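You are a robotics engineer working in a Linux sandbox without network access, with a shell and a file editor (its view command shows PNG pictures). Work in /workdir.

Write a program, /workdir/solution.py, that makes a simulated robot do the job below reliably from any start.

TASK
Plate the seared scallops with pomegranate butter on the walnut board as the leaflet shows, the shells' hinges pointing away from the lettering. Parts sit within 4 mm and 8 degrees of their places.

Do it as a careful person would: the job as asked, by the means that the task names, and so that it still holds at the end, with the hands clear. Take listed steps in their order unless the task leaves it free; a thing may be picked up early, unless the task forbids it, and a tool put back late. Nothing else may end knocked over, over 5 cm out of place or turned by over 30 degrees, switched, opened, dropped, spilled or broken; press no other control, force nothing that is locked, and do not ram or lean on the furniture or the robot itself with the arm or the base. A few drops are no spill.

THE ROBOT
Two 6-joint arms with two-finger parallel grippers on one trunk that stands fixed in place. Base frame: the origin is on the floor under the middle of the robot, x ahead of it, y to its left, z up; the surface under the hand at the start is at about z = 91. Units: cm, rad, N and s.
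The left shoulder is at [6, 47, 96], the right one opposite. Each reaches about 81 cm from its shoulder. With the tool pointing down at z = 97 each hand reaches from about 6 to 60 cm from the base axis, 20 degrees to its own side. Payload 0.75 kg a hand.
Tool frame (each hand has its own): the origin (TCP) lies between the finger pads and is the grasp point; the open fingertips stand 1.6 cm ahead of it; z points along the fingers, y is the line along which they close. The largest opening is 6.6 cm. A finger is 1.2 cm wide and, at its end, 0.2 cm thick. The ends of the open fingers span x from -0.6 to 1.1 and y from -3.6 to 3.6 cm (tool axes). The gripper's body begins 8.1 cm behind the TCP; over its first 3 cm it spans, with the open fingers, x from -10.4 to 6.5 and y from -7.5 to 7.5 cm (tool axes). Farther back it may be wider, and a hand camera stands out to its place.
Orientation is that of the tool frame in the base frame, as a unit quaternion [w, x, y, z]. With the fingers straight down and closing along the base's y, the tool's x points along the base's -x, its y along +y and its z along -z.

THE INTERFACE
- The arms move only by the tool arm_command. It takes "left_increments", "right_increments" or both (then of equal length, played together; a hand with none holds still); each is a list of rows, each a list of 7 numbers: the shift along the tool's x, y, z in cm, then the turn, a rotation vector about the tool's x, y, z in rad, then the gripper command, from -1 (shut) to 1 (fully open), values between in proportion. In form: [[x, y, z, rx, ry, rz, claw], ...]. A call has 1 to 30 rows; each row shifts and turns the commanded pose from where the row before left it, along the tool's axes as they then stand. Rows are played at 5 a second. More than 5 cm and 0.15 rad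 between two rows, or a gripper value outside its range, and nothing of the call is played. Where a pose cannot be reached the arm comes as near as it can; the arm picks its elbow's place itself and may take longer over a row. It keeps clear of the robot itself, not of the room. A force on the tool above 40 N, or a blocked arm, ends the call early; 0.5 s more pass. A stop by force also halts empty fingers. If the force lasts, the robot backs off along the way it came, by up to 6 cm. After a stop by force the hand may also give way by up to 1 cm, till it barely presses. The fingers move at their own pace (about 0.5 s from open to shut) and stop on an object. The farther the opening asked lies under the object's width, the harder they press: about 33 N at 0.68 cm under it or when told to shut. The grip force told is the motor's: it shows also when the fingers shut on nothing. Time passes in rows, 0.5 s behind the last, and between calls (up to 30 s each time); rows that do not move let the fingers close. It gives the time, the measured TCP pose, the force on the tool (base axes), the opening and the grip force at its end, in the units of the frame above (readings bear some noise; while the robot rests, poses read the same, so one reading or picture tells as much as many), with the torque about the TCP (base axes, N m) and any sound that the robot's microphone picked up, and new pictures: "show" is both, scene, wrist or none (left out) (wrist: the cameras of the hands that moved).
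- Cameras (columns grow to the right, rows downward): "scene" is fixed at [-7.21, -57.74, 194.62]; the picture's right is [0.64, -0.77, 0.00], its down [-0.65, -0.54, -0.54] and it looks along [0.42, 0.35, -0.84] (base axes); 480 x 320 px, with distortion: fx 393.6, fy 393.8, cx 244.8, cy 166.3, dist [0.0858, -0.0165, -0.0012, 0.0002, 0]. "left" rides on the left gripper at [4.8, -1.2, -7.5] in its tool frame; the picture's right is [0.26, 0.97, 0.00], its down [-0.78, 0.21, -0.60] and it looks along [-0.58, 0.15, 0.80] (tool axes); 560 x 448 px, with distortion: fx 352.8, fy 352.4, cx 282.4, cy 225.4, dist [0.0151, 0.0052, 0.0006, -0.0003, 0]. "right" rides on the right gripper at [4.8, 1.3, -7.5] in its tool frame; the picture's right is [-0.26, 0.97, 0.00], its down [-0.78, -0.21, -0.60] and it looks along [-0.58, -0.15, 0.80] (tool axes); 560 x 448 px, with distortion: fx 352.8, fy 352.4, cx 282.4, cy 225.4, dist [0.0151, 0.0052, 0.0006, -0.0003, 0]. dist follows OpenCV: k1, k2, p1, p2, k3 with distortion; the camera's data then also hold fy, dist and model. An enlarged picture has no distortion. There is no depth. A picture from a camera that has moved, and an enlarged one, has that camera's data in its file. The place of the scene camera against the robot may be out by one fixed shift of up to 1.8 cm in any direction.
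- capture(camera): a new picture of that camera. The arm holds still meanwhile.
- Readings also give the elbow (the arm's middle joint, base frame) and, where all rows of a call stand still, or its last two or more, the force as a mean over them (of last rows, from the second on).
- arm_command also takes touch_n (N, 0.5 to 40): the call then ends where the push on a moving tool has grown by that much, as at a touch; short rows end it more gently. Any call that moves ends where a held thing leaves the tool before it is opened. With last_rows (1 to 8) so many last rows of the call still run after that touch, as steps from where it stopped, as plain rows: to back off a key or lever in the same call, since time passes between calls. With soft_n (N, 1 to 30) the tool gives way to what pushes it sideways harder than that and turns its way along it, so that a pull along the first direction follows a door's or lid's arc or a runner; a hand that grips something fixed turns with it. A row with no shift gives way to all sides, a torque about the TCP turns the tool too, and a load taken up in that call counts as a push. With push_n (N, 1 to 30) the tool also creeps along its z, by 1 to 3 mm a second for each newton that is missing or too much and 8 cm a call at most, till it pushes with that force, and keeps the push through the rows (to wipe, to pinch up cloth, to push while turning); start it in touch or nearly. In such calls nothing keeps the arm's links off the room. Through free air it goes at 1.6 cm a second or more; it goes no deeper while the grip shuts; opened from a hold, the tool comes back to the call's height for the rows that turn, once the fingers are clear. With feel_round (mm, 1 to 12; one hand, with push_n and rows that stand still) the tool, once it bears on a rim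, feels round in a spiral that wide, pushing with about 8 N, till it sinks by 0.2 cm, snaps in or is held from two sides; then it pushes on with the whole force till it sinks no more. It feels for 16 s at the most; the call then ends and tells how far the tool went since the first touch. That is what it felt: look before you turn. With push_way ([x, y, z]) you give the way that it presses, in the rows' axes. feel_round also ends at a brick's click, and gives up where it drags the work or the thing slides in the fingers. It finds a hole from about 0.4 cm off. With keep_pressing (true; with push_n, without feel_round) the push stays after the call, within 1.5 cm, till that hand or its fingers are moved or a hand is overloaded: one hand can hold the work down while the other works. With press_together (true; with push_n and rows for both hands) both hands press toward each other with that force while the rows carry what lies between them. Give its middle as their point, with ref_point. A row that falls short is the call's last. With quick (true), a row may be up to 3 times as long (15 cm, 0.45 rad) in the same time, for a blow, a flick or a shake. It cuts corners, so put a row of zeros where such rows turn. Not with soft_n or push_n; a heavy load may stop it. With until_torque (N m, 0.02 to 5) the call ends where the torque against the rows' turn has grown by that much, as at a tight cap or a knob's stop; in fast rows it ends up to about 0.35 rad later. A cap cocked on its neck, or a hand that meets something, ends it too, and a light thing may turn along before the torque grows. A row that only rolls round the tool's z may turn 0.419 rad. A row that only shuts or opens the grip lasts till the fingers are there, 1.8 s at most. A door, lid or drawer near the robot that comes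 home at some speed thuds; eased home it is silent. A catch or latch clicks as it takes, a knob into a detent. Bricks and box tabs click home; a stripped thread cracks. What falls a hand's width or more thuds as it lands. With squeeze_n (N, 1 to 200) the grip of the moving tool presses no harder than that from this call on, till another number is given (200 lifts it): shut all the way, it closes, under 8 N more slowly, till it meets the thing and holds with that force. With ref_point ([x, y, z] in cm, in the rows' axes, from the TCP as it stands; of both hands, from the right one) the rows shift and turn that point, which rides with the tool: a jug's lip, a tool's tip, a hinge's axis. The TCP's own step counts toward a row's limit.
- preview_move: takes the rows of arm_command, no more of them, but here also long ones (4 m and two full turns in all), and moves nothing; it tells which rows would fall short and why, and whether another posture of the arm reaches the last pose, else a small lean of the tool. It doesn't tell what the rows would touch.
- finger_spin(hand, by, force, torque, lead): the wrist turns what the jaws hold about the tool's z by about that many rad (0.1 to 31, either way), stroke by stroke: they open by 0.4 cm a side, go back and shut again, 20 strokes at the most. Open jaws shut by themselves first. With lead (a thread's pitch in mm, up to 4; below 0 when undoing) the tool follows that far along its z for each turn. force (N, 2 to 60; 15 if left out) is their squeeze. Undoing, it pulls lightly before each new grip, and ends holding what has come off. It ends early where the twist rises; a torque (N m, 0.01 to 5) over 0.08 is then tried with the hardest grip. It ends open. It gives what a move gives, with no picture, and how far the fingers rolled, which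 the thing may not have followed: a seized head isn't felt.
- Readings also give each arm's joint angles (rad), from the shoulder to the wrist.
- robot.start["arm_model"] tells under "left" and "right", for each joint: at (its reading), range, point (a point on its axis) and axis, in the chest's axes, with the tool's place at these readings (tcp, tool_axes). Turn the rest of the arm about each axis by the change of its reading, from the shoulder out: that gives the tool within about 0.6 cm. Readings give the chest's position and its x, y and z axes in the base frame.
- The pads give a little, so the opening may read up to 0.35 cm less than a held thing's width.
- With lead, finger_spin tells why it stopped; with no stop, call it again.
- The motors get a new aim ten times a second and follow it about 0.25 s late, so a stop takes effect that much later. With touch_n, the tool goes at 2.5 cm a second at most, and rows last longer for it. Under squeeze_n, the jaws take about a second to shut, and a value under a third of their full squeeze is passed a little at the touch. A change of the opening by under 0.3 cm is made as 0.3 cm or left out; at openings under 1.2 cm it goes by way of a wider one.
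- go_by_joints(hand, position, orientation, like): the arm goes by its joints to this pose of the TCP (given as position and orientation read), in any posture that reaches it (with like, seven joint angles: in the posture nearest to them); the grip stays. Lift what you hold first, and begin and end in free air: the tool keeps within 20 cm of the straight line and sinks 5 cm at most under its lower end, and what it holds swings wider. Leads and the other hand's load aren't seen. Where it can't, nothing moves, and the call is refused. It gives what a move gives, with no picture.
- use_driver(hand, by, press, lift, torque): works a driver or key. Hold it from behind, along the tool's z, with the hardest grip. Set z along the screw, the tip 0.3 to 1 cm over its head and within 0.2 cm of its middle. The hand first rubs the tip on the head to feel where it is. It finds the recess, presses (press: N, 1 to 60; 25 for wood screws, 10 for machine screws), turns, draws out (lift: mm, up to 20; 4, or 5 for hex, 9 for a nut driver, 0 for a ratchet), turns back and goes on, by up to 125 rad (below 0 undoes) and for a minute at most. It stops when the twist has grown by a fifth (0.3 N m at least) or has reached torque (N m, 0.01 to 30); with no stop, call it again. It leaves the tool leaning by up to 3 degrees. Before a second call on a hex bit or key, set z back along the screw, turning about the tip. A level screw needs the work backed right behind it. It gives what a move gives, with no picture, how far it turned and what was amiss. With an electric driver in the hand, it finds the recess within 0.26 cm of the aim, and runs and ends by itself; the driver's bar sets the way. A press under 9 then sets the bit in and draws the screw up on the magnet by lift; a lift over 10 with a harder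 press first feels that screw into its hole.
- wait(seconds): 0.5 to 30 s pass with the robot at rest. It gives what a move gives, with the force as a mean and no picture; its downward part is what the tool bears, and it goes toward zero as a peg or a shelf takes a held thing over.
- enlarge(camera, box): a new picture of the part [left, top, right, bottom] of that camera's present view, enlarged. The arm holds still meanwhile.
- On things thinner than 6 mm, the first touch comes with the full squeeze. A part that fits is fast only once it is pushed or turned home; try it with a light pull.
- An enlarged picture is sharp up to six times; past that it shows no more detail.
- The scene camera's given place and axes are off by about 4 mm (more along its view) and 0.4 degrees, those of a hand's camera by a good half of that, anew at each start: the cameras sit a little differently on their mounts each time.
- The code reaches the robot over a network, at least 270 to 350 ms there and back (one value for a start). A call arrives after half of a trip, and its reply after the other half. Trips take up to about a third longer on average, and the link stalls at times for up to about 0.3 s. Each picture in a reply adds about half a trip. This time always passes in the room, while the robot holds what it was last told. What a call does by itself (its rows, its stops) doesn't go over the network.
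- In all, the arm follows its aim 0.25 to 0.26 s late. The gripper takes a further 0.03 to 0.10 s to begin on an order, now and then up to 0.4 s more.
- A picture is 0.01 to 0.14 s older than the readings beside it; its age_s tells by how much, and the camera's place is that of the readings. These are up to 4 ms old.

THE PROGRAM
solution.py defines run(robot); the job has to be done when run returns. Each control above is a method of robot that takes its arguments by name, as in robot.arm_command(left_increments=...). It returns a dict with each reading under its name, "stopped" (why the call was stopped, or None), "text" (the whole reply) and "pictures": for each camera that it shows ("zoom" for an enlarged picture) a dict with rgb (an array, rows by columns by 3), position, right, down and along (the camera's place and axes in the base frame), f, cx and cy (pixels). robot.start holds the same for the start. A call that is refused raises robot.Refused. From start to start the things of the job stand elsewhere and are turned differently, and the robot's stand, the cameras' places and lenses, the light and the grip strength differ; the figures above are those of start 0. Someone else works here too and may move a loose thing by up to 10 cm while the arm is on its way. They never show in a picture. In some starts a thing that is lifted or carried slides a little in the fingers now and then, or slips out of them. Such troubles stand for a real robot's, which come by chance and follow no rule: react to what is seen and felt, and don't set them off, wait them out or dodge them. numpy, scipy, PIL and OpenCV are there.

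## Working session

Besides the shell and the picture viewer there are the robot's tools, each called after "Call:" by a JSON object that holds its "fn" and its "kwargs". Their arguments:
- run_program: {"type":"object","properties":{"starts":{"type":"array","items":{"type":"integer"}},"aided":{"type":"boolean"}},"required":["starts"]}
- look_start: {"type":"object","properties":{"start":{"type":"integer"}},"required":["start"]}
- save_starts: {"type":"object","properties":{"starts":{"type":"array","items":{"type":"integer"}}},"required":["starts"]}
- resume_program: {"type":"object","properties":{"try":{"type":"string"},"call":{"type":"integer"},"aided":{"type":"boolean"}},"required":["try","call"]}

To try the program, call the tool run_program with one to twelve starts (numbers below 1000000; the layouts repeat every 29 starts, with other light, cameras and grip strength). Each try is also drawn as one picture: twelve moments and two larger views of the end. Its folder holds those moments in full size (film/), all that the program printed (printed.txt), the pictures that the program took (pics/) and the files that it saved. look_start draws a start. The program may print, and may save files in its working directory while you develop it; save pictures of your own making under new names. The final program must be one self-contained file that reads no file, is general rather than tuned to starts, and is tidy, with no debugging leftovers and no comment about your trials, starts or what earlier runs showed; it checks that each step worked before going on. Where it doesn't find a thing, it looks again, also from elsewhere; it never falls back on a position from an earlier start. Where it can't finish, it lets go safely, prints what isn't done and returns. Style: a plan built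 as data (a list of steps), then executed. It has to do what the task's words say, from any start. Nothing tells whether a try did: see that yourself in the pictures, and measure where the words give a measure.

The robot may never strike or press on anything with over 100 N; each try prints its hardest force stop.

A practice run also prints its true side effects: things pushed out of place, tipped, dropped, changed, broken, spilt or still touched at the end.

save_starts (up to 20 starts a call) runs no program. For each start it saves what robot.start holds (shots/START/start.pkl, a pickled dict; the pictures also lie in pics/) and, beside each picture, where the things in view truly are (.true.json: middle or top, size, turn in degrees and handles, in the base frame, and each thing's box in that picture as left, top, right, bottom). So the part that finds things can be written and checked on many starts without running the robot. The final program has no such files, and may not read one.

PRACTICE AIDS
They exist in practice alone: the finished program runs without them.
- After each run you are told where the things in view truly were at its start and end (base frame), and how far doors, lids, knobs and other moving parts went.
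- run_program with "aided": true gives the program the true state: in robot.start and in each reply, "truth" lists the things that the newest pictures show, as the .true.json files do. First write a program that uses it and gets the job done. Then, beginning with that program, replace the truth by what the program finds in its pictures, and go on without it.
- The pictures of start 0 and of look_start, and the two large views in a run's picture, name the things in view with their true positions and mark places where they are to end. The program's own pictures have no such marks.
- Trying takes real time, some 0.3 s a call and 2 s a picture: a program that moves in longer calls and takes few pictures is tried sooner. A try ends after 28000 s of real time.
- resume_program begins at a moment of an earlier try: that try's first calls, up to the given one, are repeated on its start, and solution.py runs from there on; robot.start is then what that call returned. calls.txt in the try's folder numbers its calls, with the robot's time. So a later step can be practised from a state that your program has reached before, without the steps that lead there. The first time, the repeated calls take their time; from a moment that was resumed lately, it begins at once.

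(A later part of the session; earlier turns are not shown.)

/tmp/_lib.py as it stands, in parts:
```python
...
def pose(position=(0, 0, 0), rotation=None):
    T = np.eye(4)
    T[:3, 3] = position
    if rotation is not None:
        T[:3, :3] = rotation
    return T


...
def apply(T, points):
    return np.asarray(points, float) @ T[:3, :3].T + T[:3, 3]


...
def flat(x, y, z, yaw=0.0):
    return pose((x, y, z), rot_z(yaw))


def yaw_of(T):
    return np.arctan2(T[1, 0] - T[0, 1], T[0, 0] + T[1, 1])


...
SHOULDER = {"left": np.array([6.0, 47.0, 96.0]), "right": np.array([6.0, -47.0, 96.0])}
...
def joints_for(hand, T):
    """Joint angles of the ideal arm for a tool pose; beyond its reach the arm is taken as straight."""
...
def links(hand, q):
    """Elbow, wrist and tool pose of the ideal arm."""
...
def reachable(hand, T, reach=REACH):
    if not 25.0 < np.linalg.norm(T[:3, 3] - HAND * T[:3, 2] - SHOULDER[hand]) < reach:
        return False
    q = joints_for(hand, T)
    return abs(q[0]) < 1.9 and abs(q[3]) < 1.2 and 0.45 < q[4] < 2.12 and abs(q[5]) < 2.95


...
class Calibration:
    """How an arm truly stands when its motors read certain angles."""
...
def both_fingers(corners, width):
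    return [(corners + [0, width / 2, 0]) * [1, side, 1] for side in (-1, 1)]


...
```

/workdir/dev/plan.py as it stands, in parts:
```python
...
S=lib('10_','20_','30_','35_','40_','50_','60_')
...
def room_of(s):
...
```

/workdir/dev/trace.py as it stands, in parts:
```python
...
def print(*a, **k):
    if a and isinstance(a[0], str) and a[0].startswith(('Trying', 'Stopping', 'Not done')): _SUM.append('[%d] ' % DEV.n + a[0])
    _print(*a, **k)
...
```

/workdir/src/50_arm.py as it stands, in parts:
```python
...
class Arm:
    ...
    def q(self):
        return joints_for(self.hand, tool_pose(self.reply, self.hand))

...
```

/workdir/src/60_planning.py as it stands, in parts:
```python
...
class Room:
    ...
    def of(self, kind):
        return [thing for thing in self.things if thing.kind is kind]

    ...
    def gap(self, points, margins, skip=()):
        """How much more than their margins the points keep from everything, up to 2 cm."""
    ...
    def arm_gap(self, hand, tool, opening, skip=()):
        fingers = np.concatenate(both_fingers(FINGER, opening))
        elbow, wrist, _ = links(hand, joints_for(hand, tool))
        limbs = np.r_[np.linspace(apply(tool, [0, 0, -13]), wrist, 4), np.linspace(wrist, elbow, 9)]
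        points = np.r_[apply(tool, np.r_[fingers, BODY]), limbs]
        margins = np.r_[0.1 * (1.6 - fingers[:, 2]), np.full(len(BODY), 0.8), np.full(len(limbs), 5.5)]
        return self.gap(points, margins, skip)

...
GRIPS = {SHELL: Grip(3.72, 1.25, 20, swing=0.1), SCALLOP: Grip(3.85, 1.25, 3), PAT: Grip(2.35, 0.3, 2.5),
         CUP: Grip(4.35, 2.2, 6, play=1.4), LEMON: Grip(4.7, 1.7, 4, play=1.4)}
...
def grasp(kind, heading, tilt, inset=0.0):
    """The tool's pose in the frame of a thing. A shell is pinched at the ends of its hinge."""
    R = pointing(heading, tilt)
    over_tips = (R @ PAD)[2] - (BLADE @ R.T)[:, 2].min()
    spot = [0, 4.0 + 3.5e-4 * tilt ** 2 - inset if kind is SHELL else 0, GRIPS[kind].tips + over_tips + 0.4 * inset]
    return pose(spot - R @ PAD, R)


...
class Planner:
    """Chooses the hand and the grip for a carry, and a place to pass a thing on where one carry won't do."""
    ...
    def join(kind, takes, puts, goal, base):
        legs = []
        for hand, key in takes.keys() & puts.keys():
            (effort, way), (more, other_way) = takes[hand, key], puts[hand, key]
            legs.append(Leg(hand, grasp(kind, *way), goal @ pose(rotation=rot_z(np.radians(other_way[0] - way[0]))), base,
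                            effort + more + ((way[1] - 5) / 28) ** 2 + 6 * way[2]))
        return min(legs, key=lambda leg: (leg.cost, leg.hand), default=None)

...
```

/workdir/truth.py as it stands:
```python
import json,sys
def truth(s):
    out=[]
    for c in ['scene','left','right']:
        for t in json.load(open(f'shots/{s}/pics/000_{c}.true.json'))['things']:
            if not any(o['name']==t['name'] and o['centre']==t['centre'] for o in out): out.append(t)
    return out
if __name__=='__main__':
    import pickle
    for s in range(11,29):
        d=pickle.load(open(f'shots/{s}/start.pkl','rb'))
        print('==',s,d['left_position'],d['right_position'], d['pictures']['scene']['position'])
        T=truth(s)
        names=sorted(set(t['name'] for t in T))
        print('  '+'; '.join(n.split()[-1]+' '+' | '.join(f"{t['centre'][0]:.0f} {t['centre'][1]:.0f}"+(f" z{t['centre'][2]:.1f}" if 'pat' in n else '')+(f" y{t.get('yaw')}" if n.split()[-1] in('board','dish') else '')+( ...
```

```bash
cd /workdir && cat src/50_arm.py; cat dev/plan.py; cat dev/trace.py; cat dev/ed.py; cat mk.sh
```

```text
# ---------------------------------------------------------------- one arm

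SAG = np.radians([0, -0.62, -0.9, -0.5, 0.3, 0])
FRICTION = np.radians([0.15, 0.7, 0.5, 0.15, 0.25, 0.25])
WAIST_ELBOW, SHOULDER_ONLY = np.array([[1, 0, 1, 0, 0, 0], [0, 1, 0, 0, 0, 0]])


class Arm:
    """Drives one arm by its joints, which sag and stick."""

    def __init__(self, robot, hand):
        self.robot, self.hand, self.reply = robot, hand, robot.start
        self.eye = Eye(hand, robot.start)
        self.opening = OPEN
        self.rebase()

    @property
    def q(self):
        return joints_for(self.hand, tool_pose(self.reply, self.hand))

    @property
    def tool(self):
        return self.eye.calibration.tool(self.q)

    @property
    def width(self):
        return self.reply[self.hand + "_width"]

    def rebase(self, lead=0.0):
        """Reckon the command anew from the readings."""
        self.command = self.q + SAG * weight_on(self.q) + lead

    def play(self, commands, **options):
        """Send joint commands, one for each row."""
        for i in range(0, len(commands), 30):
            rows = []
            for command in commands[i:i + 30]:
                step = inv(links(self.hand, self.command)[2]) @ links(self.hand, command)[2]
                rows.append([*step[:3, 3], *rotvec(step[:3, :3]), 2 * self.opening / OPEN - 1])
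                self.command = command
            self.reply = self.robot.arm_command(**{self.hand + "_increments": np.array(rows).tolist()}, **options)
            if self.reply["stopped"]:
                self.rebase()
                raise Trouble(f"the {self.hand} arm was stopped: {self.reply['stopped']}")

    def glide(self, *stops, speed=1.0, rows=1, rest=1):
        """Move the joint commands through the stops."""
        commands, last = [], self.command
        for stop in stops:
            A, B = links(self.hand, last)[2], links(self.hand, stop)[2]
            size = max(np.linalg.norm(B[:3, 3] - A[:3, 3]) / 2.5, np.abs(stop - last).max() / 0.06,
                       np.linalg.norm(rotvec(A[:3, :3].T @ B[:3, :3])) / 0.1)
            count = max(rows, int(np.ceil(size / speed)))
            commands += [last + (stop - last) * k / count for k in range(1, count + 1)]
            last = stop
        self.play(commands + [last] * rest)

    def travel(self, *stops, speed=1.0):
        """Go roughly through joint readings."""
        self.glide(*[q + SAG * weight_on(q) for q in stops], speed=speed, rest=3)

    def make_up(self, T, point, q):
        """Joints that put a point of the tool where pose T has it, with the waist and the elbow left as in q."""
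        free = np.eye(6)[[1, 3, 4, 5]]

        def miss(change):
            tool = self.eye.calibration.tool(q + change @ free)
            return np.r_[50 * (apply(tool, point) - apply(T, point)), 60 * rotvec(tool[:3, :3] @ T[:3, :3].T)]

        return q + gauss_newton(miss, np.zeros(4), [0.1] * 4, [1e3] * 2) @ free

    def landing(self, z, point):
        """The joints at which the shoulder alone has brought a point of the tool to a height."""
        q = self.q
        for _ in range(3):
            at = apply(self.eye.calibration.tool(q), point)
            q = q + SHOULDER_ONLY * (at[2] - z) / lever(self.hand, at)
        return q

    def miss(self, T, point):
        """How far from its place in pose T the shoulder alone would land a point of the tool."""
        place = apply(T, point)
        return np.linalg.norm(apply(self.eye.calibration.tool(self.landing(place[2], point)), point) - place)

    def close_in(self, T, point, height, within, stray=np.inf):
        """Bring a point of the tool down to a height over its place in pose T, and in line with that place.

        The shoulder sticks most, so it only ever goes down. The waist and the elbow are mended while they
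        stray by more than the given angle; after that the wrist makes up for what they miss.
        """
        for _ in range(6):
            goal = self.eye.calibration.joints(T)
            high = apply(self.tool, point)[2] - apply(T, point)[2] - height > 0.1
            if np.abs((goal - self.q) * WAIST_ELBOW).max() < stray:
                if not high and self.miss(T, point) < within:
                    break
                goal = self.make_up(T, point, goal + WAIST_ELBOW * (self.q - goal))
            change = goal - SHOULDER_ONLY * height / lever(self.hand, apply(T, point)) - self.q
            change[1] = max(change[1], 0) * high
            self.glide(self.command + change, rows=4)

    def sink(self, z, point):
        """Lower a point of the tool to a height by the shoulder, with no third try in case it has met something."""
        for slack in (0.05, 0.12):
            if apply(self.tool, point)[2] > z + slack:
                self.glide(self.command + self.landing(z, point) - self.q, rows=4)

    def lift(self, height):
        angle = height / lever(self.hand, self.tool[:3, 3])
        self.glide(self.command - SHOULDER_ONLY * (angle + 2 * FRICTION), rows=6, speed=0.5)

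    def slide(self, shift):
        """Shift the tool in a straight line, in short steps that each make up for the last."""
        start = self.tool
        path = [self.eye.calibration.joints(shifted(start, shift * k))
                for k in np.linspace(0, 1, int(np.linalg.norm(shift) / 0.7) + 2)[1:]]
        way = np.sign(path[-1] - self.q)
        self.glide(self.command + FRICTION * np.where(SHOULDER_ONLY, 0.8 * (way - 1), 0.6 * way))
        for q in path:
            self.glide(self.command + (q - self.q), rows=2, rest=0)

    def set_fingers(self, opening, force):
        self.opening = opening
        self.play([self.command] * 3, squeeze_n=force)

    def look(self):
        return View(self.eye, {**self.reply, "pictures": self.robot.capture(camera=self.hand)["pictures"]})


def lever(hand, point):
    return np.linalg.norm(point[:2] - SHOULDER[hand][:2])
import sys,time; sys.path.insert(0,'/workdir/dev')
from data import *
from truth import truth
import types
S=lib('10_','20_','30_','35_','40_','50_','60_')
NAMES={'board':'board','shell':'shell','scallop':'king scallop','butter pat':'butter pat','jelly cup':'cup','lemon half':'lemon half','tray':'tray','slate':'slate','leaflet':'leaflet'}
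def tpose(t,kind):
    P=S.flat(*t['centre'][:2],t['foot_top_z'][0],np.radians(t['yaw']))
    if kind is S.SHELL: P=P@S.pose((0,-.29,0))
    if kind is S.LEAFLET: P=P@S.flat(-21,-9.65,0,np.pi/2)
    return P
def room_of(s):
    T=truth(s); bx=[t for t in T if 'board' in t['name']][0]['centre'][0]; near=22 if bx<46.5 else 27 if bx<52 else 32
    R=S.Room(); R.near=near; R.things.append(S.Thing(S.RAIL,S.flat(near+29.3,15,91)))
    for k in S.KINDS[1:]:
        for t in T:
            if NAMES[k.name] in t['name']:
                P=tpose(t,k)
                if k is S.PAT and t['tilt']:
                    # lean up toward the nearest slate or tray
                    c=np.array(t['centre']); best=None
                    for o in R.of(S.SLATE)+R.of(S.TRAY):
                        l=S.apply(S.inv(o.pose),c); h=o.kind.solids[0].max(0); d=np.clip(l,-h+.6,h-.6)-l; d[2]=0
                        if best is None or np.linalg.norm(d)<np.linalg.norm(best): best=o.pose[:3,:3]@d
                    best/=np.linalg.norm(best); P=S.pose(c,S.rot(np.cross(best,S.UP)*np.radians(t['tilt'])))@S.pose((0,0,-.6))
                R.things.append(S.Thing(k,P))
    R.things[0].pose[1,3]=R.of(S.LEAFLET)[0].pose[1,3]
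    return R
def desc(leg,T):
    z=T[:3,2]; h=np.degrees(np.arctan2(-T[1,0],-T[0,0])); return '%dh%dt%d'%(np.linalg.norm(T[:3,3]-20*z-S.SHOULDER[leg.hand]),h,np.degrees(np.arcsin(-T[2,0])))
if __name__=='__main__':
  for s in map(int,sys.argv[1:]):
    R=room_of(s); eyes={h:types.SimpleNamespace(calibration=S.Calibration(h)) for h in S.HANDS}; P=S.Planner(R,eyes); B=R.of(S.BOARD)[0].pose; t0=time.time(); out=[]
    sh=[B@S.pose((*S.RECESSES['shell %d'%i][:2],1.6)) for i in (1,2,3)]
    jobs=[(t,g,R.of(S.BOARD)[0]) for t,g in zip(R.of(S.SHELL),sh)]+[(t,g@S.pose((0,0,.4)),b) for t,g,b in zip(R.of(S.SCALLOP),sh,R.of(S.SHELL))]+[(t,g@S.pose((0,0,3)),b) for t,g,b in zip(R.of(S.PAT),sh,R.of(S.SCALLOP))]+[(R.of(k)[0],B@S.pose((*S.RECESSES[k.name][:2],1.6)),R.of(S.BOARD)[0]) for k in (S.CUP,S.LEMON)]
    for t,g,b in jobs:
        o=t.kind.name[:2]+':'
        for k in range(3):
            try: leg=P.route(t,g,b); last=leg.last
            except S.Trouble as e: o+='FAIL '+str(e); break
            o+='%s[%s>%s %.1f]'%(leg.hand[0],desc(leg,t.pose@leg.held),desc(leg,leg.goal@leg.held),leg.cost); t.pose=leg.goal
            if last: break
        t.pose=g; out.append(o)
    print(s,'t%d'%(time.time()-t0),' '.join(out),flush=True)


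# ---- development tracing (not part of the final program)
np.set_printoptions(precision=2, suppress=True, linewidth=200)
import os as _os
_os.makedirs('fits', exist_ok=True)
_SUM = []; _print = print
def print(*a, **k):
    if a and isinstance(a[0], str) and a[0].startswith(('Trying', 'Stopping', 'Not done')): _SUM.append('[%d] ' % DEV.n + a[0])
    _print(*a, **k)
def note(*a): print('[%d]' % DEV.n, *[np.round(x, 1) if isinstance(x, np.ndarray) else x for x in a], flush=True)
_measure = measure; _nfit = [0]; _FITS = []
def measure(kind, guess, views, *a, **k):
    import sys
    f = _measure(kind, guess, views, *a, **k); _nfit[0] += 1; who = sys._getframe(1).f_code.co_name
    i = 1
    while who in ('confirm', 'confirm_unmoved', '<genexpr>', '<listcomp>', '<dictcomp>', 'measure_at_rest'): i += 1; who = sys._getframe(i).f_code.co_name
    d = (apply(f.pose, [0, 0, 0]) - guess[:3, 3]) * 10; r = np.degrees(rotvec(f.pose[:3, :3] @ guess[:3, :3].T))
    lk = likeness(kind, f.pose, views[0], a[1] if len(a) > 1 else ()) if 0 < len(views) < 5 else -1
    print('    fit%d %s %s at %s d %s r %s tilt %.1f share %.2f n %d like %.2f' % (_nfit[0], who, kind.name, f.pose[:3, 3], d.round(1), r.round(1), np.degrees(tilt_of(f.pose)), f.share, f.count, lk))
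    _FITS.append(dict(n=_nfit[0], who=who, kind=kind.name, guess=guess, pose=f.pose, views=[(v.call, v.hand) for v in views], spread=a[0], others=[(t.kind.name, t.pose) for t in a[1]], rest=a[2:],
                      eyes={v.hand: (v.eye.mount, v.eye.seat, v.eye.calibration.values, v.eye.counter) for v in views}))
    _pickle.dump(_FITS, open('fits.pkl', 'wb'))
    if len(views) < 5:
        i = 0; tr = {id(t[1]): t[1:] for t in getattr(f, 'traces', [])}
        for j, v in enumerate(views):
            im = v.rgb[..., ::-1].copy()
            if id(v) in tr:
                _, p, fo, _, w = tr[id(v)]
                for a_, b_, g in zip(v.project(apply(f.pose, p)), fo, f.close[i:i + len(p)]):
                    cv2.circle(im, tuple(b_.round().astype(int)), 1, (0, 255, 0) if g else (0, 0, 255), -1); cv2.circle(im, tuple(a_.round().astype(int)), 0, (255, 0, 0))
                i += len(p)
            cv2.imwrite('fits/%03d_%d_%s.jpg' % (_nfit[0], j, who), im)
    return f
def _traced(cls, name, before=None, after=None):
    f = getattr(cls, name)
    def g(s, *a, **k):
        if before: before(s, *a, **k)
        r = f(s, *a, **k)
        if after: after(s, r, *a, **k)
        return r
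    setattr(cls, name, g)
_traced(Arm, 'look', None, lambda s, r: setattr(r, 'call', DEV.n))
def _desc(hand, T): return 'at %s span %d h %d t %d' % (T[:3, 3].round(1), np.linalg.norm(T[:3, 3] - 20 * T[:3, 2] - SHOULDER[hand]), np.degrees(np.arctan2(-T[1, 0], -T[0, 0])), np.degrees(np.arcsin(-T[2, 0])))
_traced(Cook, 'carry', lambda s, t, l: note('carry', t.kind.name, l.hand, 'cost %.1f' % l.cost, 'last' if l.last else 'RELAY', _desc(l.hand, t.pose @ l.held), '->', _desc(l.hand, l.goal @ l.held)))
_traced(Cook, 'draw_out', lambda s, t: note('draw out', t.pose[:3, 3]))
_traced(Cook, 'find_again', lambda s, t: note('find again', t.kind.name), None)
_traced(Arm, 'set_fingers', None, lambda s, r, o, f: note('fingers', round(o, 2), '->', s.width, s.reply[s.hand + '_grasp_force']) if o == 0 else None)
_LAST = {}
_traced(Arm, 'close_in', None, lambda s, r, T, p, *a: _LAST.update(T=T, miss=s.miss(T, p), h=apply(s.tool, p)[2] - apply(T, p)[2]))
_traced(Arm, 'sink', None, lambda s, r, z, p: note('  sink: miss before %.1f at height %.1f; err' % (_LAST['miss'] * 10, _LAST['h'] * 10), (apply(s.tool, p) - apply(_LAST['T'], p)) * 10))


def _truth():
    for n, k, r in DEV.log[::-1]:
        if 'truth' in r and r.get('pictures'): return r['truth']
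    return []
_NAMES = {'walnut serving board': 'board', 'shell dish': 'shell', 'seared king scallop': 'scallop', 'pomegranate butter pat': 'pat', 'pomegranate jelly cup': 'cup', 'lemon half': 'lemon'}
def _report(T, near=None):
    b = [t for t in T if t['name'] == 'walnut serving board']
    if not b: return
    B = flat(*b[0]['centre'][:2], 91, np.radians(b[0]['yaw']))
    for t in T:
        if t['name'] in _NAMES and t is not b[0]:
            p = apply(inv(B), t['centre'])
            if t['name'] == 'shell dish': p = p - 0.29 * rot_z(np.radians(t['yaw'] - b[0]['yaw']))[:, 1]
            site = min(RECESSES, key=lambda s: np.hypot(*(p[:2] - RECESSES[s][:2]))); d = p[:2] - RECESSES[site][:2]
            if np.hypot(*d) < 3 and near in (None, site):
                print('  TRUE', site, _NAMES[t['name']], 'off mm', (d * 10).round(1), 'foot/top', np.array(t['foot_top_z']) - 91, 'yaw', t['yaw'] - b[0]['yaw'], 'tilt', t['tilt'])
def _insp(s, r, top):
    for step in PLAN:
        for t in s.room.of(step.kind):
            o = inv(s.seat(step)) @ t.pose
            if apart(t.pose, top.pose) < 2 and np.linalg.norm(o[:2, 3]) < 2:
                note('seen', step.site, t.kind.name, o[:3, 3] * 10, 'tilt %.1f' % np.degrees(tilt_of(o)), '' if t.kind.round else 'yaw %.1f' % np.degrees(yaw_of(o)))
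                if t is top: site = step.site; _report(_truth(), site)
_traced(Cook, 'inspect', None, _insp)
_traced(Cook, 'review', lambda s: note('REVIEW'))
_traced(Cook, 'tour', lambda s: note('TOUR'))
_traced(Cook, 'size_up', None, lambda s, r, t: note('sized up', t.kind.name, t.pose[:3, 3], 'tilt %.1f yaw %.1f' % tuple(np.degrees([tilt_of(t.pose), yaw_of(t.pose)]))))
_run0 = run
def run(robot):
    _run0(robot); print('=== END')
    print(*[l for l in _SUM], sep='\n'); T = robot.capture(camera='scene').get('truth')
    if T: _report(T)


_traced(Calibrator, 'solve', None, lambda s, r: note('calibrated: used %.2f board %.2f n %d' % (s.debug[1].mean(), (s.debug[0] > 92).mean(), len(s.debug[0])), np.percentile(s.debug[2].min(0), [50, 90]).round(2).tolist()))
def sub(f,a,b,c=1):
    f='/workdir/'+f; s=open(f).read(); assert a in s,(f,a); open(f,'w').write(s.replace(a,b,c))
def between(f,a,b,new):
    f='/workdir/'+f; s=open(f).read(); i=s.index(a); j=s.index(b,i) if b else len(s); open(f,'w').write(s[:i]+new+s[j:])
G,V,C,T,F,A,P,K=['src/'+x+'.py' for x in ('10_geometry','20_views','30_calibrate','35_things','40_finding','50_arm','60_planning','70_cook')]
#!/bin/sh
# mk.sh [extra dev files]: build solution.py for a development run
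cd /workdir; cat src/*.py "$@" dev/logger.py > solution.py; python3 -m py_compile solution.py
```

```bash
cd /workdir && ls runs/019_start3 && grep -v '^    fit' runs/019_start3/printed.txt | tail -60; cd dev && time python3 plan.py 3 7 11 20
```

```text
calls.txt
film
film.png
fits
fits.pkl
log.pkl
pics
printed.txt
solution.py
  TRUE shell 2 shell off mm [-1.1  0.3] foot/top [1.4 3.8] yaw 0.0 tilt 0
  TRUE shell 2 scallop off mm [-0.1  0.2] foot/top [2.5 5.1] yaw 83.0 tilt 0
  TRUE shell 2 pat off mm [-0.1 -0.8] foot/top [5.1 6.3] yaw -83.0 tilt 0
Trying again: no hand can take the butter pat.
[293] find again butter pat
[311] sized up butter pat [ 52.1 -26.1  91. ] tilt 0.0 yaw -0.0
Trying again: no hand can take the butter pat.
[313] find again butter pat
[329] sized up butter pat [ 52.1 -26.1  91. ] tilt 0.0 yaw -0.0
Trying again: no hand can take the butter pat.
[331] find again butter pat
[347] sized up butter pat [ 52.1 -26.1  91. ] tilt 0.0 yaw -0.0
Trying again: no hand can take the butter pat.
[349] find again butter pat
[364] sized up butter pat [ 52.1 -26.1  91. ] tilt 0.0 yaw -0.0
Trying again: no hand can take the butter pat.
[366] find again butter pat
[382] sized up butter pat [ 52.1 -26.1  91. ] tilt 0.0 yaw -0.0
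Trying again: no hand can take the butter pat.
[384] find again butter pat
[399] sized up butter pat [ 52.1 -26.1  91. ] tilt 0.0 yaw -0.0
Trying again: no hand can take the butter pat.
[401] find again butter pat
[417] sized up butter pat [ 52.1 -26.2  91. ] tilt 0.0 yaw -0.0
Trying again: no hand can take the butter pat.
[419] find again butter pat
[434] sized up butter pat [ 52.1 -26.1  91. ] tilt 0.0 yaw -0.0
Trying again: no hand can take the butter pat.
[436] find again butter pat
[452] sized up butter pat [ 52.1 -26.1  91. ] tilt 0.0 yaw -0.0
Trying again: no hand can take the butter pat.
Stopping: the butter pat does not get to its place.
Not done: the butter pat at the place of shell 3.
Not done: the jelly cup at the place of jelly cup.
Not done: the lemon half at the place of lemon half.
=== END
[56] Trying again: the shell is not where it was.
[291] Trying again: no hand can take the butter pat.
[311] Trying again: no hand can take the butter pat.
[329] Trying again: no hand can take the butter pat.
[347] Trying again: no hand can take the butter pat.
[364] Trying again: no hand can take the butter pat.
[382] Trying again: no hand can take the butter pat.
[399] Trying again: no hand can take the butter pat.
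[417] Trying again: no hand can take the butter pat.
[434] Trying again: no hand can take the butter pat.
[452] Trying again: no hand can take the butter pat.
[454] Stopping: the butter pat does not get to its place.
[458] Not done: the butter pat at the place of shell 3.
[458] Not done: the jelly cup at the place of jelly cup.
[458] Not done: the lemon half at the place of lemon half.
  TRUE shell 2 shell off mm [-1.1  0.3] foot/top [1.4 3.8] yaw 0.0 tilt 0
  TRUE shell 3 scallop off mm [-0.3 -0.8] foot/top [2.5 5.1] yaw -6.0 tilt 0
  TRUE shell 1 pat off mm [ 1.1 -0.8] foot/top [5.1 6.3] yaw -50.0 tilt 0
  TRUE shell 3 shell off mm [ 0.6 -0.7] foot/top [1.4 3.8] yaw -2.0 tilt 0
  TRUE shell 2 scallop off mm [-0.1  0.2] foot/top [2.5 5.1] yaw 83.0 tilt 0
  TRUE shell 2 pat off mm [-0.1 -0.8] foot/top [5.1 6.3] yaw -83.0 tilt 0
  TRUE shell 1 shell off mm [-0.9  0.3] foot/top [1.4 3.8] yaw 0.0 tilt 0
  TRUE shell 1 scallop off mm [0.1 0.2] foot/top [2.5 5.1] yaw 161.0 tilt 0
real s 563 calls 459Traceback (most recent call last):
  File "/workdir/dev/plan.py", line 33, in <module>
    R=room_of(s); eyes={h:types.SimpleNamespace(calibration=S.Calibration(h)) for h in S.HANDS}; P=S.Planner(R,eyes); B=R.of(S.BOARD)[0].pose; t0=time.time(); out=[]
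  File "/workdir/dev/plan.py", line 13, in room_of
    T=truth(s); bx=[t for t in T if 'board' in t['name']][0]['centre'][0]; near=22 if bx<46.5 else 27 if bx<52 else 32
  File "/workdir/truth.py", line 5, in truth
    for t in json.load(open(f'shots/{s}/pics/000_{c}.true.json'))['things']:
                       ~~~~^^^^^^^^^^^^^^^^^^^^^^^^^^^^^^^^^^^^^
FileNotFoundError: [Errno 2] No such file or directory: 'shots/3/pics/000_scene.true.json'

real	0m0.380s
user	0m0.501s
sys	0m0.048s
```

```bash
cd /workdir && time python3 dev/plan.py 3 7 11 20; ls runs/019_start3/film; ls shots
```

```text
3 t7 sh:l[41h-10t22>50h0t22 0.8] sh:l[36h105t22>55h0t22 1.9] sh:l[43h146t38>57h0t38 4.0] sc:l[42h-41t0>53h-36t0 0.6] sc:l[43h-52t12>54h-36t12 0.7] sc:l[45h-54t22>56h-45t22 1.4] bu:l[54h-65t38>41h-36t38 5.3] bu:l[53h-55t29>48h-45t29 2.7] bu:FAIL no hand can take the butter pat je:r[46h8t29>54h54t29 1.4] le:r[41h-4t22>51h45t22 1.1]
7 t16 sh:l[38h12t29>42h1t29 6.7] sh:l[31h5t22>49h1t22 1.0] sh:l[31h-42t22>55h1t22 1.6] sc:l[33h-41t12>44h-26t12 0.7] sc:l[37h-43t12>49h-35t12 0.7] sc:l[43h-54t12>54h-35t12 0.7] bu:l[48h-70t12>45h-26t12 3.8] bu:l[56h-41t22>46h-44t22 2.8] bu:FAIL no hand can take the butter pat je:r[43h17t29>54h45t29 1.8] le:r[36h5t22>51h46t22 1.3]
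11 t19 sh:FAIL no hand can take the shell sh:l[42h-85t-14>57h180t-14 3.1] sc:l[37h-48t12>49h-36t12 0.7] sc:l[43h-59t12>54h-45t12 0.7] bu:r[46h115t-14>54h9t-14 2.3]l[51h-36t12>49h-45t12 1.8] bu:l[54h-92t12>55h-45t12 2.0] bu:r[38h56t22>55h54t22 2.9] je:r[44h4t12>54h36t12 0.8] le:r[30h-4t22>44h45t22 1.3]
20 t27 sh:l[45h155t29>40h-1t29 7.9] sh:l[31h-116t29>44h-1t29 5.4] sc:l[31h-36t12>43h-1t12 0.7] sc:l[35h-47t12>46h-1t12 0.7] bu:r[56h70t-29>54h99t-29 2.9]l[52h-72t22>40h-19t22 2.0] bu:l[53h-1t12>47h-28t12 1.9] bu:l[51h-41t7>47h-36t22 0.8] je:l[55h-68t38>47h-37t38 2.2] le:r[48h14t29>54h53t29 1.4]
00_0s.png
01_45s.png
02_99s.png
03_174s.png
04_246s.png
05_345s.png
06_483s.png
07_663s.png
08_920s.png
09_1083s.png
10_1274s.png
11_1366s.png
0
1
10
11
12
13
14
15
16
17
18
19
2
20
21
22
23
24
25
26
27
28
3
4
5
6
7
8
9
real	1m11.895s
user	1m12.043s
sys	0m0.040s
```

View /workdir/runs/019_start3/film.png

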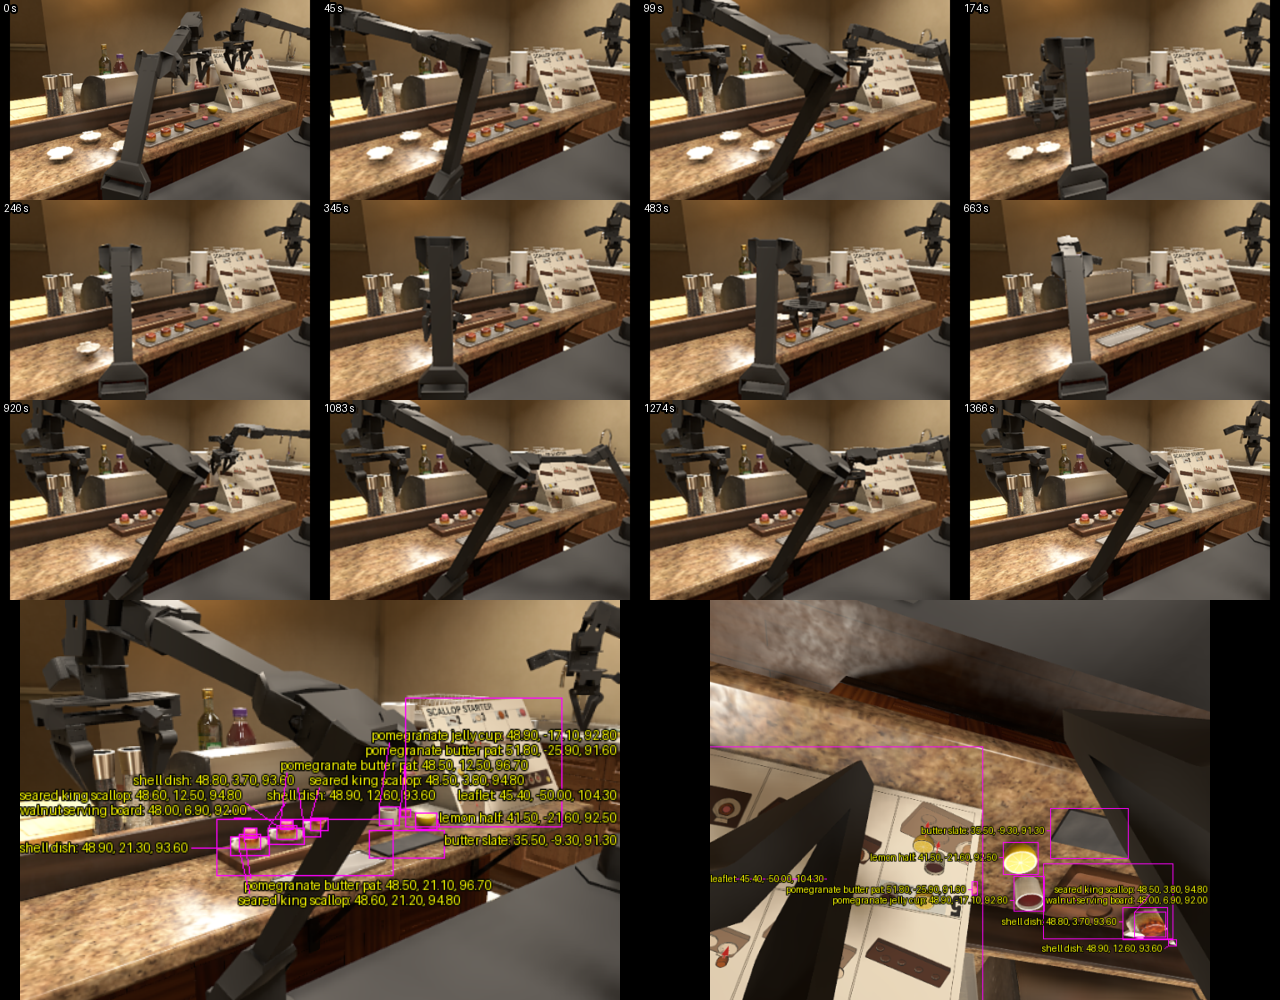

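```bash
cd /workdir && cat > dev/why.py <<'E'
import sys; sys.path.insert(0,'/workdir/dev')
from plan import *
s=int(sys.argv[1]); kind=[k for k in S.KINDS if k.name.startswith(sys.argv[2])][0]; i=int(sys.argv[3])
R=room_of(s); eyes={h:types.SimpleNamespace(calibration=S.Calibration(h)) for h in S.HANDS}; P=S.Planner(R,eyes)
for t in R.things: print(t.kind.name,t.pose[:3,3].round(1),round(np.degrees(S.yaw_of(t.pose))))
t=R.of(kind)[i]; print('for',t.pose[:3,3])
for hand in S.HANDS:
  print(hand); print('     '+''.join('%8d'%x for x in S.TILTS))
  for h in range(0,360,15):
    row=''
    for tilt in S.TILTS:
        tool=t.pose@S.grasp(kind,h,tilt); q=S.joints_for(hand,tool)
        if not S.reachable(hand,tool,S.WORKING_REACH):
            d=np.linalg.norm(tool[:3,3]-20*tool[:3,2]-S.SHOULDER[hand])
            row+='%8s'%('far' if d>S.WORKING_REACH else 'q3' if abs(q[3])>=1.2 else 'q4' if not .45<q[4]<2.12 else 'q5'); continue
        keep=R.things; gs=[]
        for o in keep:
            if o is t: continue
            R.things=[o]
            gs.append((min(R.arm_gap(hand,tool,S.GRIPS[kind].opening),R.arm_gap(hand,S.links(hand,q-S.SHOULDER_ONLY*.12)[2],S.GRIPS[kind].opening)),o.kind.name[:3]))
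        R.things=keep; g=min(gs); row+='%5.1f%s'%g
    if row.count('far')<8: print('%4d '%h+row)
E
python3 dev/why.py 3 butter 2; python3 dev/why.py 7 butter 2
```

```text
rail [ 56.3 -29.   91. ] 0
leaflet [ 35.8 -29.   91. ] 0
board [48.   6.9 91. ] -90
tray [33.6 13.1 91. ] -86
slate [35.5 -9.3 91. ] -90
shell [46.4 36.3 91. ] -100
shell [32.3 31.6 91. ] 15
shell [40.1 48.7 91. ] 56
scallop [33.  20.2 91.4] -86
scallop [33.6 13.1 91.4] -16
scallop [34.1  5.9 91.4] 54
butter pat [ 36.4 -11.1  91.7] -165
butter pat [ 29.2 -10.1  91. ] 161
butter pat [ 51.8 -25.9  91. ] 92
jelly cup [ 48.9 -17.1  91. ] 144
lemon half [ 41.5 -21.6  91. ] -85
for [ 51.8 -25.9  91. ]
left
          -30     -15       0      12      22      30      38      45
right
          -30     -15       0      12      22      30      38      45
   0  -1.9rai -1.7rai -3.7lea -5.3lea -5.8lea -5.5lea -5.2lea -4.3lea
  15  -1.7rai -1.4rai -3.7lea -5.7lea -5.1lea -5.2lea -5.6lea -4.7lea
  30  -0.2rai -0.8lea -3.7lea -5.0lea -5.8lea -5.5lea -5.8lea -6.0rai
  45  -1.1lea -1.0lea -3.8lea -4.6lea -4.8lea -5.4lea -6.2rai     far
  60  -1.1lea -1.3lea -3.8lea -5.3lea -5.4lea     far     far     far
  75  -1.5lea -2.2lea -3.9lea -5.7lea     far     far     far     far
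  90  -3.1lea -3.2lea -4.0lea -5.2lea     far     far     far     far
 105  -4.9lea      q5      q5      q5     far     far     far     far
 120  -5.7lea      q5      q5      q5     far     far     far     far
 135  -5.2lea -5.8lea -4.2lea -3.1rai     far     far     far     far
 150  -5.5lea -5.2lea -4.2lea -3.2rai     far     far     far     far
 165  -5.4lea -5.8lea -4.2lea -2.6rai -3.0rai     far     far     far
 180  -5.7lea -5.6lea -4.2lea -1.9lea -1.6rai -1.6rai -2.5rai     far
 195  -5.5lea -5.1lea -4.2lea -1.7rai -1.2rai -1.5rai -1.8rai -1.8rai
 210  -6.4rai -4.8rai -4.2lea -2.1rai -1.0lea -1.1lea -0.9lea -1.7jel
 225  -8.4rai -6.6rai -4.7rai -3.1rai -1.6rai -1.0lea -0.9lea -1.1lea
 240      far -7.4rai -5.5rai -3.6rai -1.8rai -1.1lea -1.1lea -1.1lea
 255      far -7.6rai -5.5rai -3.4rai -2.0lea -1.6lea -1.2lea -1.1lea
 270      far -7.2rai -5.0rai -3.3lea -3.3lea -3.3lea -2.7lea -2.8lea
 285      far -7.7rai -5.6rai -4.1lea -4.4lea -4.7lea      q4      q4
 300      far -6.7rai -5.3rai -4.6lea -5.2lea -5.8lea      q4      q4
 315      far -4.2rai -4.4rai -5.4lea -5.5lea -5.3lea -5.2lea -5.4lea
 330      far -3.7rai -3.7lea -5.4lea -5.7lea -5.5lea -5.5lea -5.4lea
 345      far -2.9rai -3.7lea -5.7lea -5.8lea -5.6lea -5.2lea -5.8lea
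rail [ 51.3 -23.6  91. ] 0
leaflet [ 27.  -23.6  91. ] -1
board [44.  10.9 91. ] -89
tray [31.3 19.4 91. ] -86
slate [30.5 -4.3 91. ] -90
shell [45.5 35.9 91. ] -77
shell [34.2 37.  91. ] -84
shell [34.8 51.8 91. ] -132
scallop [30.7 26.6 91.4] -86
scallop [31.3 19.4 91.4] -16
scallop [31.8 12.2 91.4] 54
butter pat [29.   3.7 91.7] -169
butter pat [ 25.  -10.1  91. ] 175
butter pat [ 48.  -19.6  91. ] 15
jelly cup [ 40.1 -12.   91. ] -90
lemon half [ 28.6 -18.3  91. ] -31
for [ 48.  -19.6  91. ]
left
          -30     -15       0      12      22      30      38      45
right
          -30     -15       0      12      22      30      38      45
   0      far -8.3rai -6.1rai -4.3lea -4.1lea -4.2lea -4.7lea      q4
  15      far -6.7rai -6.1rai -5.0lea -5.5lea -5.4lea      q4      q4
  30      far -5.7lea -5.0rai -4.6lea -5.5lea -5.7lea      q4      q4
  45      far -4.8lea -4.9lea -4.8lea -5.8lea -5.6lea -5.8lea -5.8lea
  60      far -4.2rai -4.9lea -5.6lea -5.0lea -4.9lea -5.0lea -5.3lea
  75  -2.9rai -2.9rai -5.0lea -5.2lea -5.0lea -5.3lea -4.4lea -4.9lea
  90  -2.0rai -2.8lea -5.0lea -4.3lea -5.1lea -5.7lea -5.2lea -5.3rai
 105  -1.2rai -2.1lea -5.0lea -5.2lea -5.0rai -6.0rai -6.6rai -7.0rai
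 120  -0.5jel -1.9lea -5.1lea -5.7lea -5.3lea -6.0rai -7.3rai -8.0rai
 135  -0.5jel -2.9lea -5.1lea -4.9lea -5.1lea -6.0rai -7.5rai     far
 150  -0.9lea -2.3lea -5.2lea -4.4lea -5.1lea     far     far     far
 165  -2.4lea -3.4lea -5.3lea -4.7lea     far     far     far     far
 180  -4.4lea -4.8lea -5.3lea -4.7lea     far     far     far     far
 195       q5      q5      q5      q5     far     far     far     far
 210  -5.6lea -5.3lea -5.2lea -4.6lea     far     far     far     far
 225  -5.6lea -5.1lea -5.2lea -4.1lea     far     far     far     far
 240  -4.9lea -5.3lea -5.1lea -3.9rai -4.3rai     far     far     far
 255  -5.1lea -5.1lea -5.1lea -3.9lea -2.9rai -2.9rai     far     far
 270  -5.5lea -4.6lea -5.0lea -3.4lea -2.5rai -2.2rai -2.5rai -2.9rai
 285  -7.2rai -5.8lea -4.9lea -3.1rai -2.1rai -1.2rai -1.1rai -1.6jel
 300  -8.4rai -7.3rai -5.7rai -4.0rai -2.6rai -1.5rai -0.6jel -1.3jel
 315  -8.6rai -8.3rai -6.1rai -4.0rai -2.6rai -1.4rai -0.6jel -1.6jel
 330      far -8.3rai -6.1rai -4.0rai -2.6rai -1.0lea -0.5lea -0.4lea
 345      far -8.3rai -6.1rai -3.9rai -3.5lea -2.5lea -2.4lea -2.2lea
```

```bash
cd /workdir && cat > dev/why2.py <<'E'
import sys; sys.path.insert(0,'/workdir/dev')
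from plan import *
s=int(sys.argv[1]); kind=[k for k in S.KINDS if k.name.startswith(sys.argv[2])][0]; i=int(sys.argv[3])
R=room_of(s); t=R.of(kind)[i]; t.pose=S.flat(*t.pose[:3,3]); hand='right'; op=S.GRIPS[kind].opening
def parts(tool):
    f=np.concatenate(S.both_fingers(S.FINGER,op)); e,w,_=S.links(hand,S.joints_for(hand,tool)); B=S.BODY
    bar=B[(abs(B[:,0])<=3.01)&(B[:,2]<=-8.09)]; mot=B[B[:,0]<-3.01]; cam=B[B[:,0]>3.01]
    return dict(fin=(S.apply(tool,f),0*f[:,0]),bar=(S.apply(tool,bar),0*bar[:,0]),mot=(S.apply(tool,mot),0*mot[:,0]),cam=(S.apply(tool,cam),0*cam[:,0]),
      hand=(np.linspace(S.apply(tool,[0,0,-13]),w,4),np.zeros(4)),fore=(np.linspace(w,e,9),np.zeros(9)))
rows=[]
for h in range(-180,180,6):
  for tilt in (-45,-38,-30,-22,-15,15,22,26,30,34,38,42,45,50):
    tool=t.pose@S.grasp(kind,h,tilt); q=S.joints_for(hand,tool)
    if not S.reachable(hand,tool,S.WORKING_REACH): continue
    keep=R.things; out=[]
    for n,(p,m) in parts(tool).items():
        mm={'fin':0.2,'bar':.8,'mot':.8,'cam':.8,'hand':5.5,'fore':5.5}[n]
        for o in keep:
            if o is t: continue
            R.things=[o]; g=R.gap(p,m+mm)
            if g<0.3: out.append((round(g,1),n,o.kind.name[:5]))
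    R.things=keep
    fixed=min([g for g,n,o in out if o in('rail','leafl')]+[1]); rows.append((-fixed,h,tilt,q.round(2),sorted(out)))
for r in sorted(rows,key=lambda r:r[0])[:14]: print(r[1],r[2],r[3],' '.join('%s %s/%s'%o for o in r[4]))
E
python3 dev/why2.py 3 butter 2; python3 dev/why2.py 7 butter 2; ls runs/019_start3/pics | tail -5
```

```text
-54 38 [ 0.69  0.56  1.33 -0.68  1.36  1.81] -0.6 cam/jelly
-54 50 [ 0.75  0.61  1.35 -0.88  1.41  1.95] -2.1 cam/jelly 0.2 fin/jelly
-48 42 [ 0.71  0.53  1.42 -0.77  1.28  1.81] -1.2 cam/jelly -0.5 cam/lemon 0.1 fin/jelly
-48 45 [ 0.73  0.54  1.43 -0.83  1.29  1.85] -1.4 cam/jelly -0.6 cam/lemon 0.0 fin/jelly
-48 50 [ 0.75  0.55  1.45 -0.91  1.31  1.92] -1.4 cam/jelly -0.5 cam/lemon -0.1 fin/jelly
126 -30 [ 0.65  0.55  1.31 -0.54  1.33 -1.41] 
132 -45 [ 0.74  0.54  1.44 -0.83  1.29 -1.27] -1.1 mot/board -1.1 mot/lemon -0.9 mot/jelly -0.2 mot/slate -0.1 fin/jelly
132 -38 [ 0.7   0.52  1.41 -0.7   1.27 -1.37] -0.7 mot/lemon -0.5 mot/board -0.3 mot/jelly 0.1 mot/slate
-54 45 [ 0.72  0.59  1.34 -0.8   1.39  1.89] -1.7 cam/jelly 0.2 bar/rail 0.3 cam/lemon
-42 50 [ 0.75  0.5   1.54 -0.95  1.21  1.89] -1.6 cam/lemon -0.6 fin/jelly -0.4 cam/jelly 0.2 bar/leafl
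126 -45 [ 0.73  0.59  1.35 -0.8   1.38 -1.23] -1.2 mot/board -0.9 mot/jelly -0.8 mot/lemon -0.1 fin/jelly 0.2 bar/rail 0.2 mot/slate
138 -45 [ 0.73  0.49  1.52 -0.86  1.19 -1.31] -1.7 mot/lemon -0.7 mot/jelly -0.5 mot/board -0.3 mot/slate -0.1 fin/jelly 0.2 bar/leafl
138 -38 [ 0.69  0.48  1.49 -0.72  1.18 -1.43] -0.9 mot/lemon -0.3 mot/jelly 0.2 bar/leafl 0.2 fin/jelly 0.2 mot/slate 0.3 mot/board
-54 34 [ 0.66  0.55  1.32 -0.61  1.34  1.77] 0.0 cam/jelly 0.1 mot/leafl
-48 50 [ 0.9   0.62  1.33 -0.87  1.45  1.96] -1.6 cam/jelly
-42 42 [ 0.86  0.54  1.4  -0.76  1.31  1.84] -1.2 cam/jelly
-42 45 [ 0.87  0.55  1.41 -0.82  1.32  1.88] -1.2 cam/jelly
-42 50 [ 0.9   0.57  1.42 -0.9   1.35  1.94] -1.6 cam/jelly
-36 42 [ 0.86  0.49  1.48 -0.79  1.22  1.79] -1.2 cam/jelly
-36 45 [ 0.87  0.5   1.5  -0.85  1.23  1.83] -1.4 cam/jelly
-36 50 [ 0.9   0.52  1.52 -0.94  1.25  1.91] -2.0 cam/jelly
-30 42 [ 0.85  0.45  1.56 -0.81  1.13  1.74] -1.2 cam/jelly
-30 45 [ 0.87  0.45  1.57 -0.88  1.13  1.79] -1.6 cam/jelly
-30 50 [ 0.9   0.47  1.6  -0.98  1.15  1.88] -2.3 cam/jelly
-24 38 [ 0.82  0.4   1.6  -0.74  1.04  1.6 ] -0.6 cam/jelly
-24 42 [ 0.84  0.4   1.63 -0.84  1.03  1.68] -1.2 cam/jelly
-24 45 [ 0.86  0.41  1.65 -0.91  1.04  1.75] -1.3 cam/jelly
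-24 50 [ 0.89  0.42  1.68 -1.02  1.05  1.85] -1.4 cam/jelly
503_right.png
507_right.json
507_right.png
514_scene.json
514_scene.png
```

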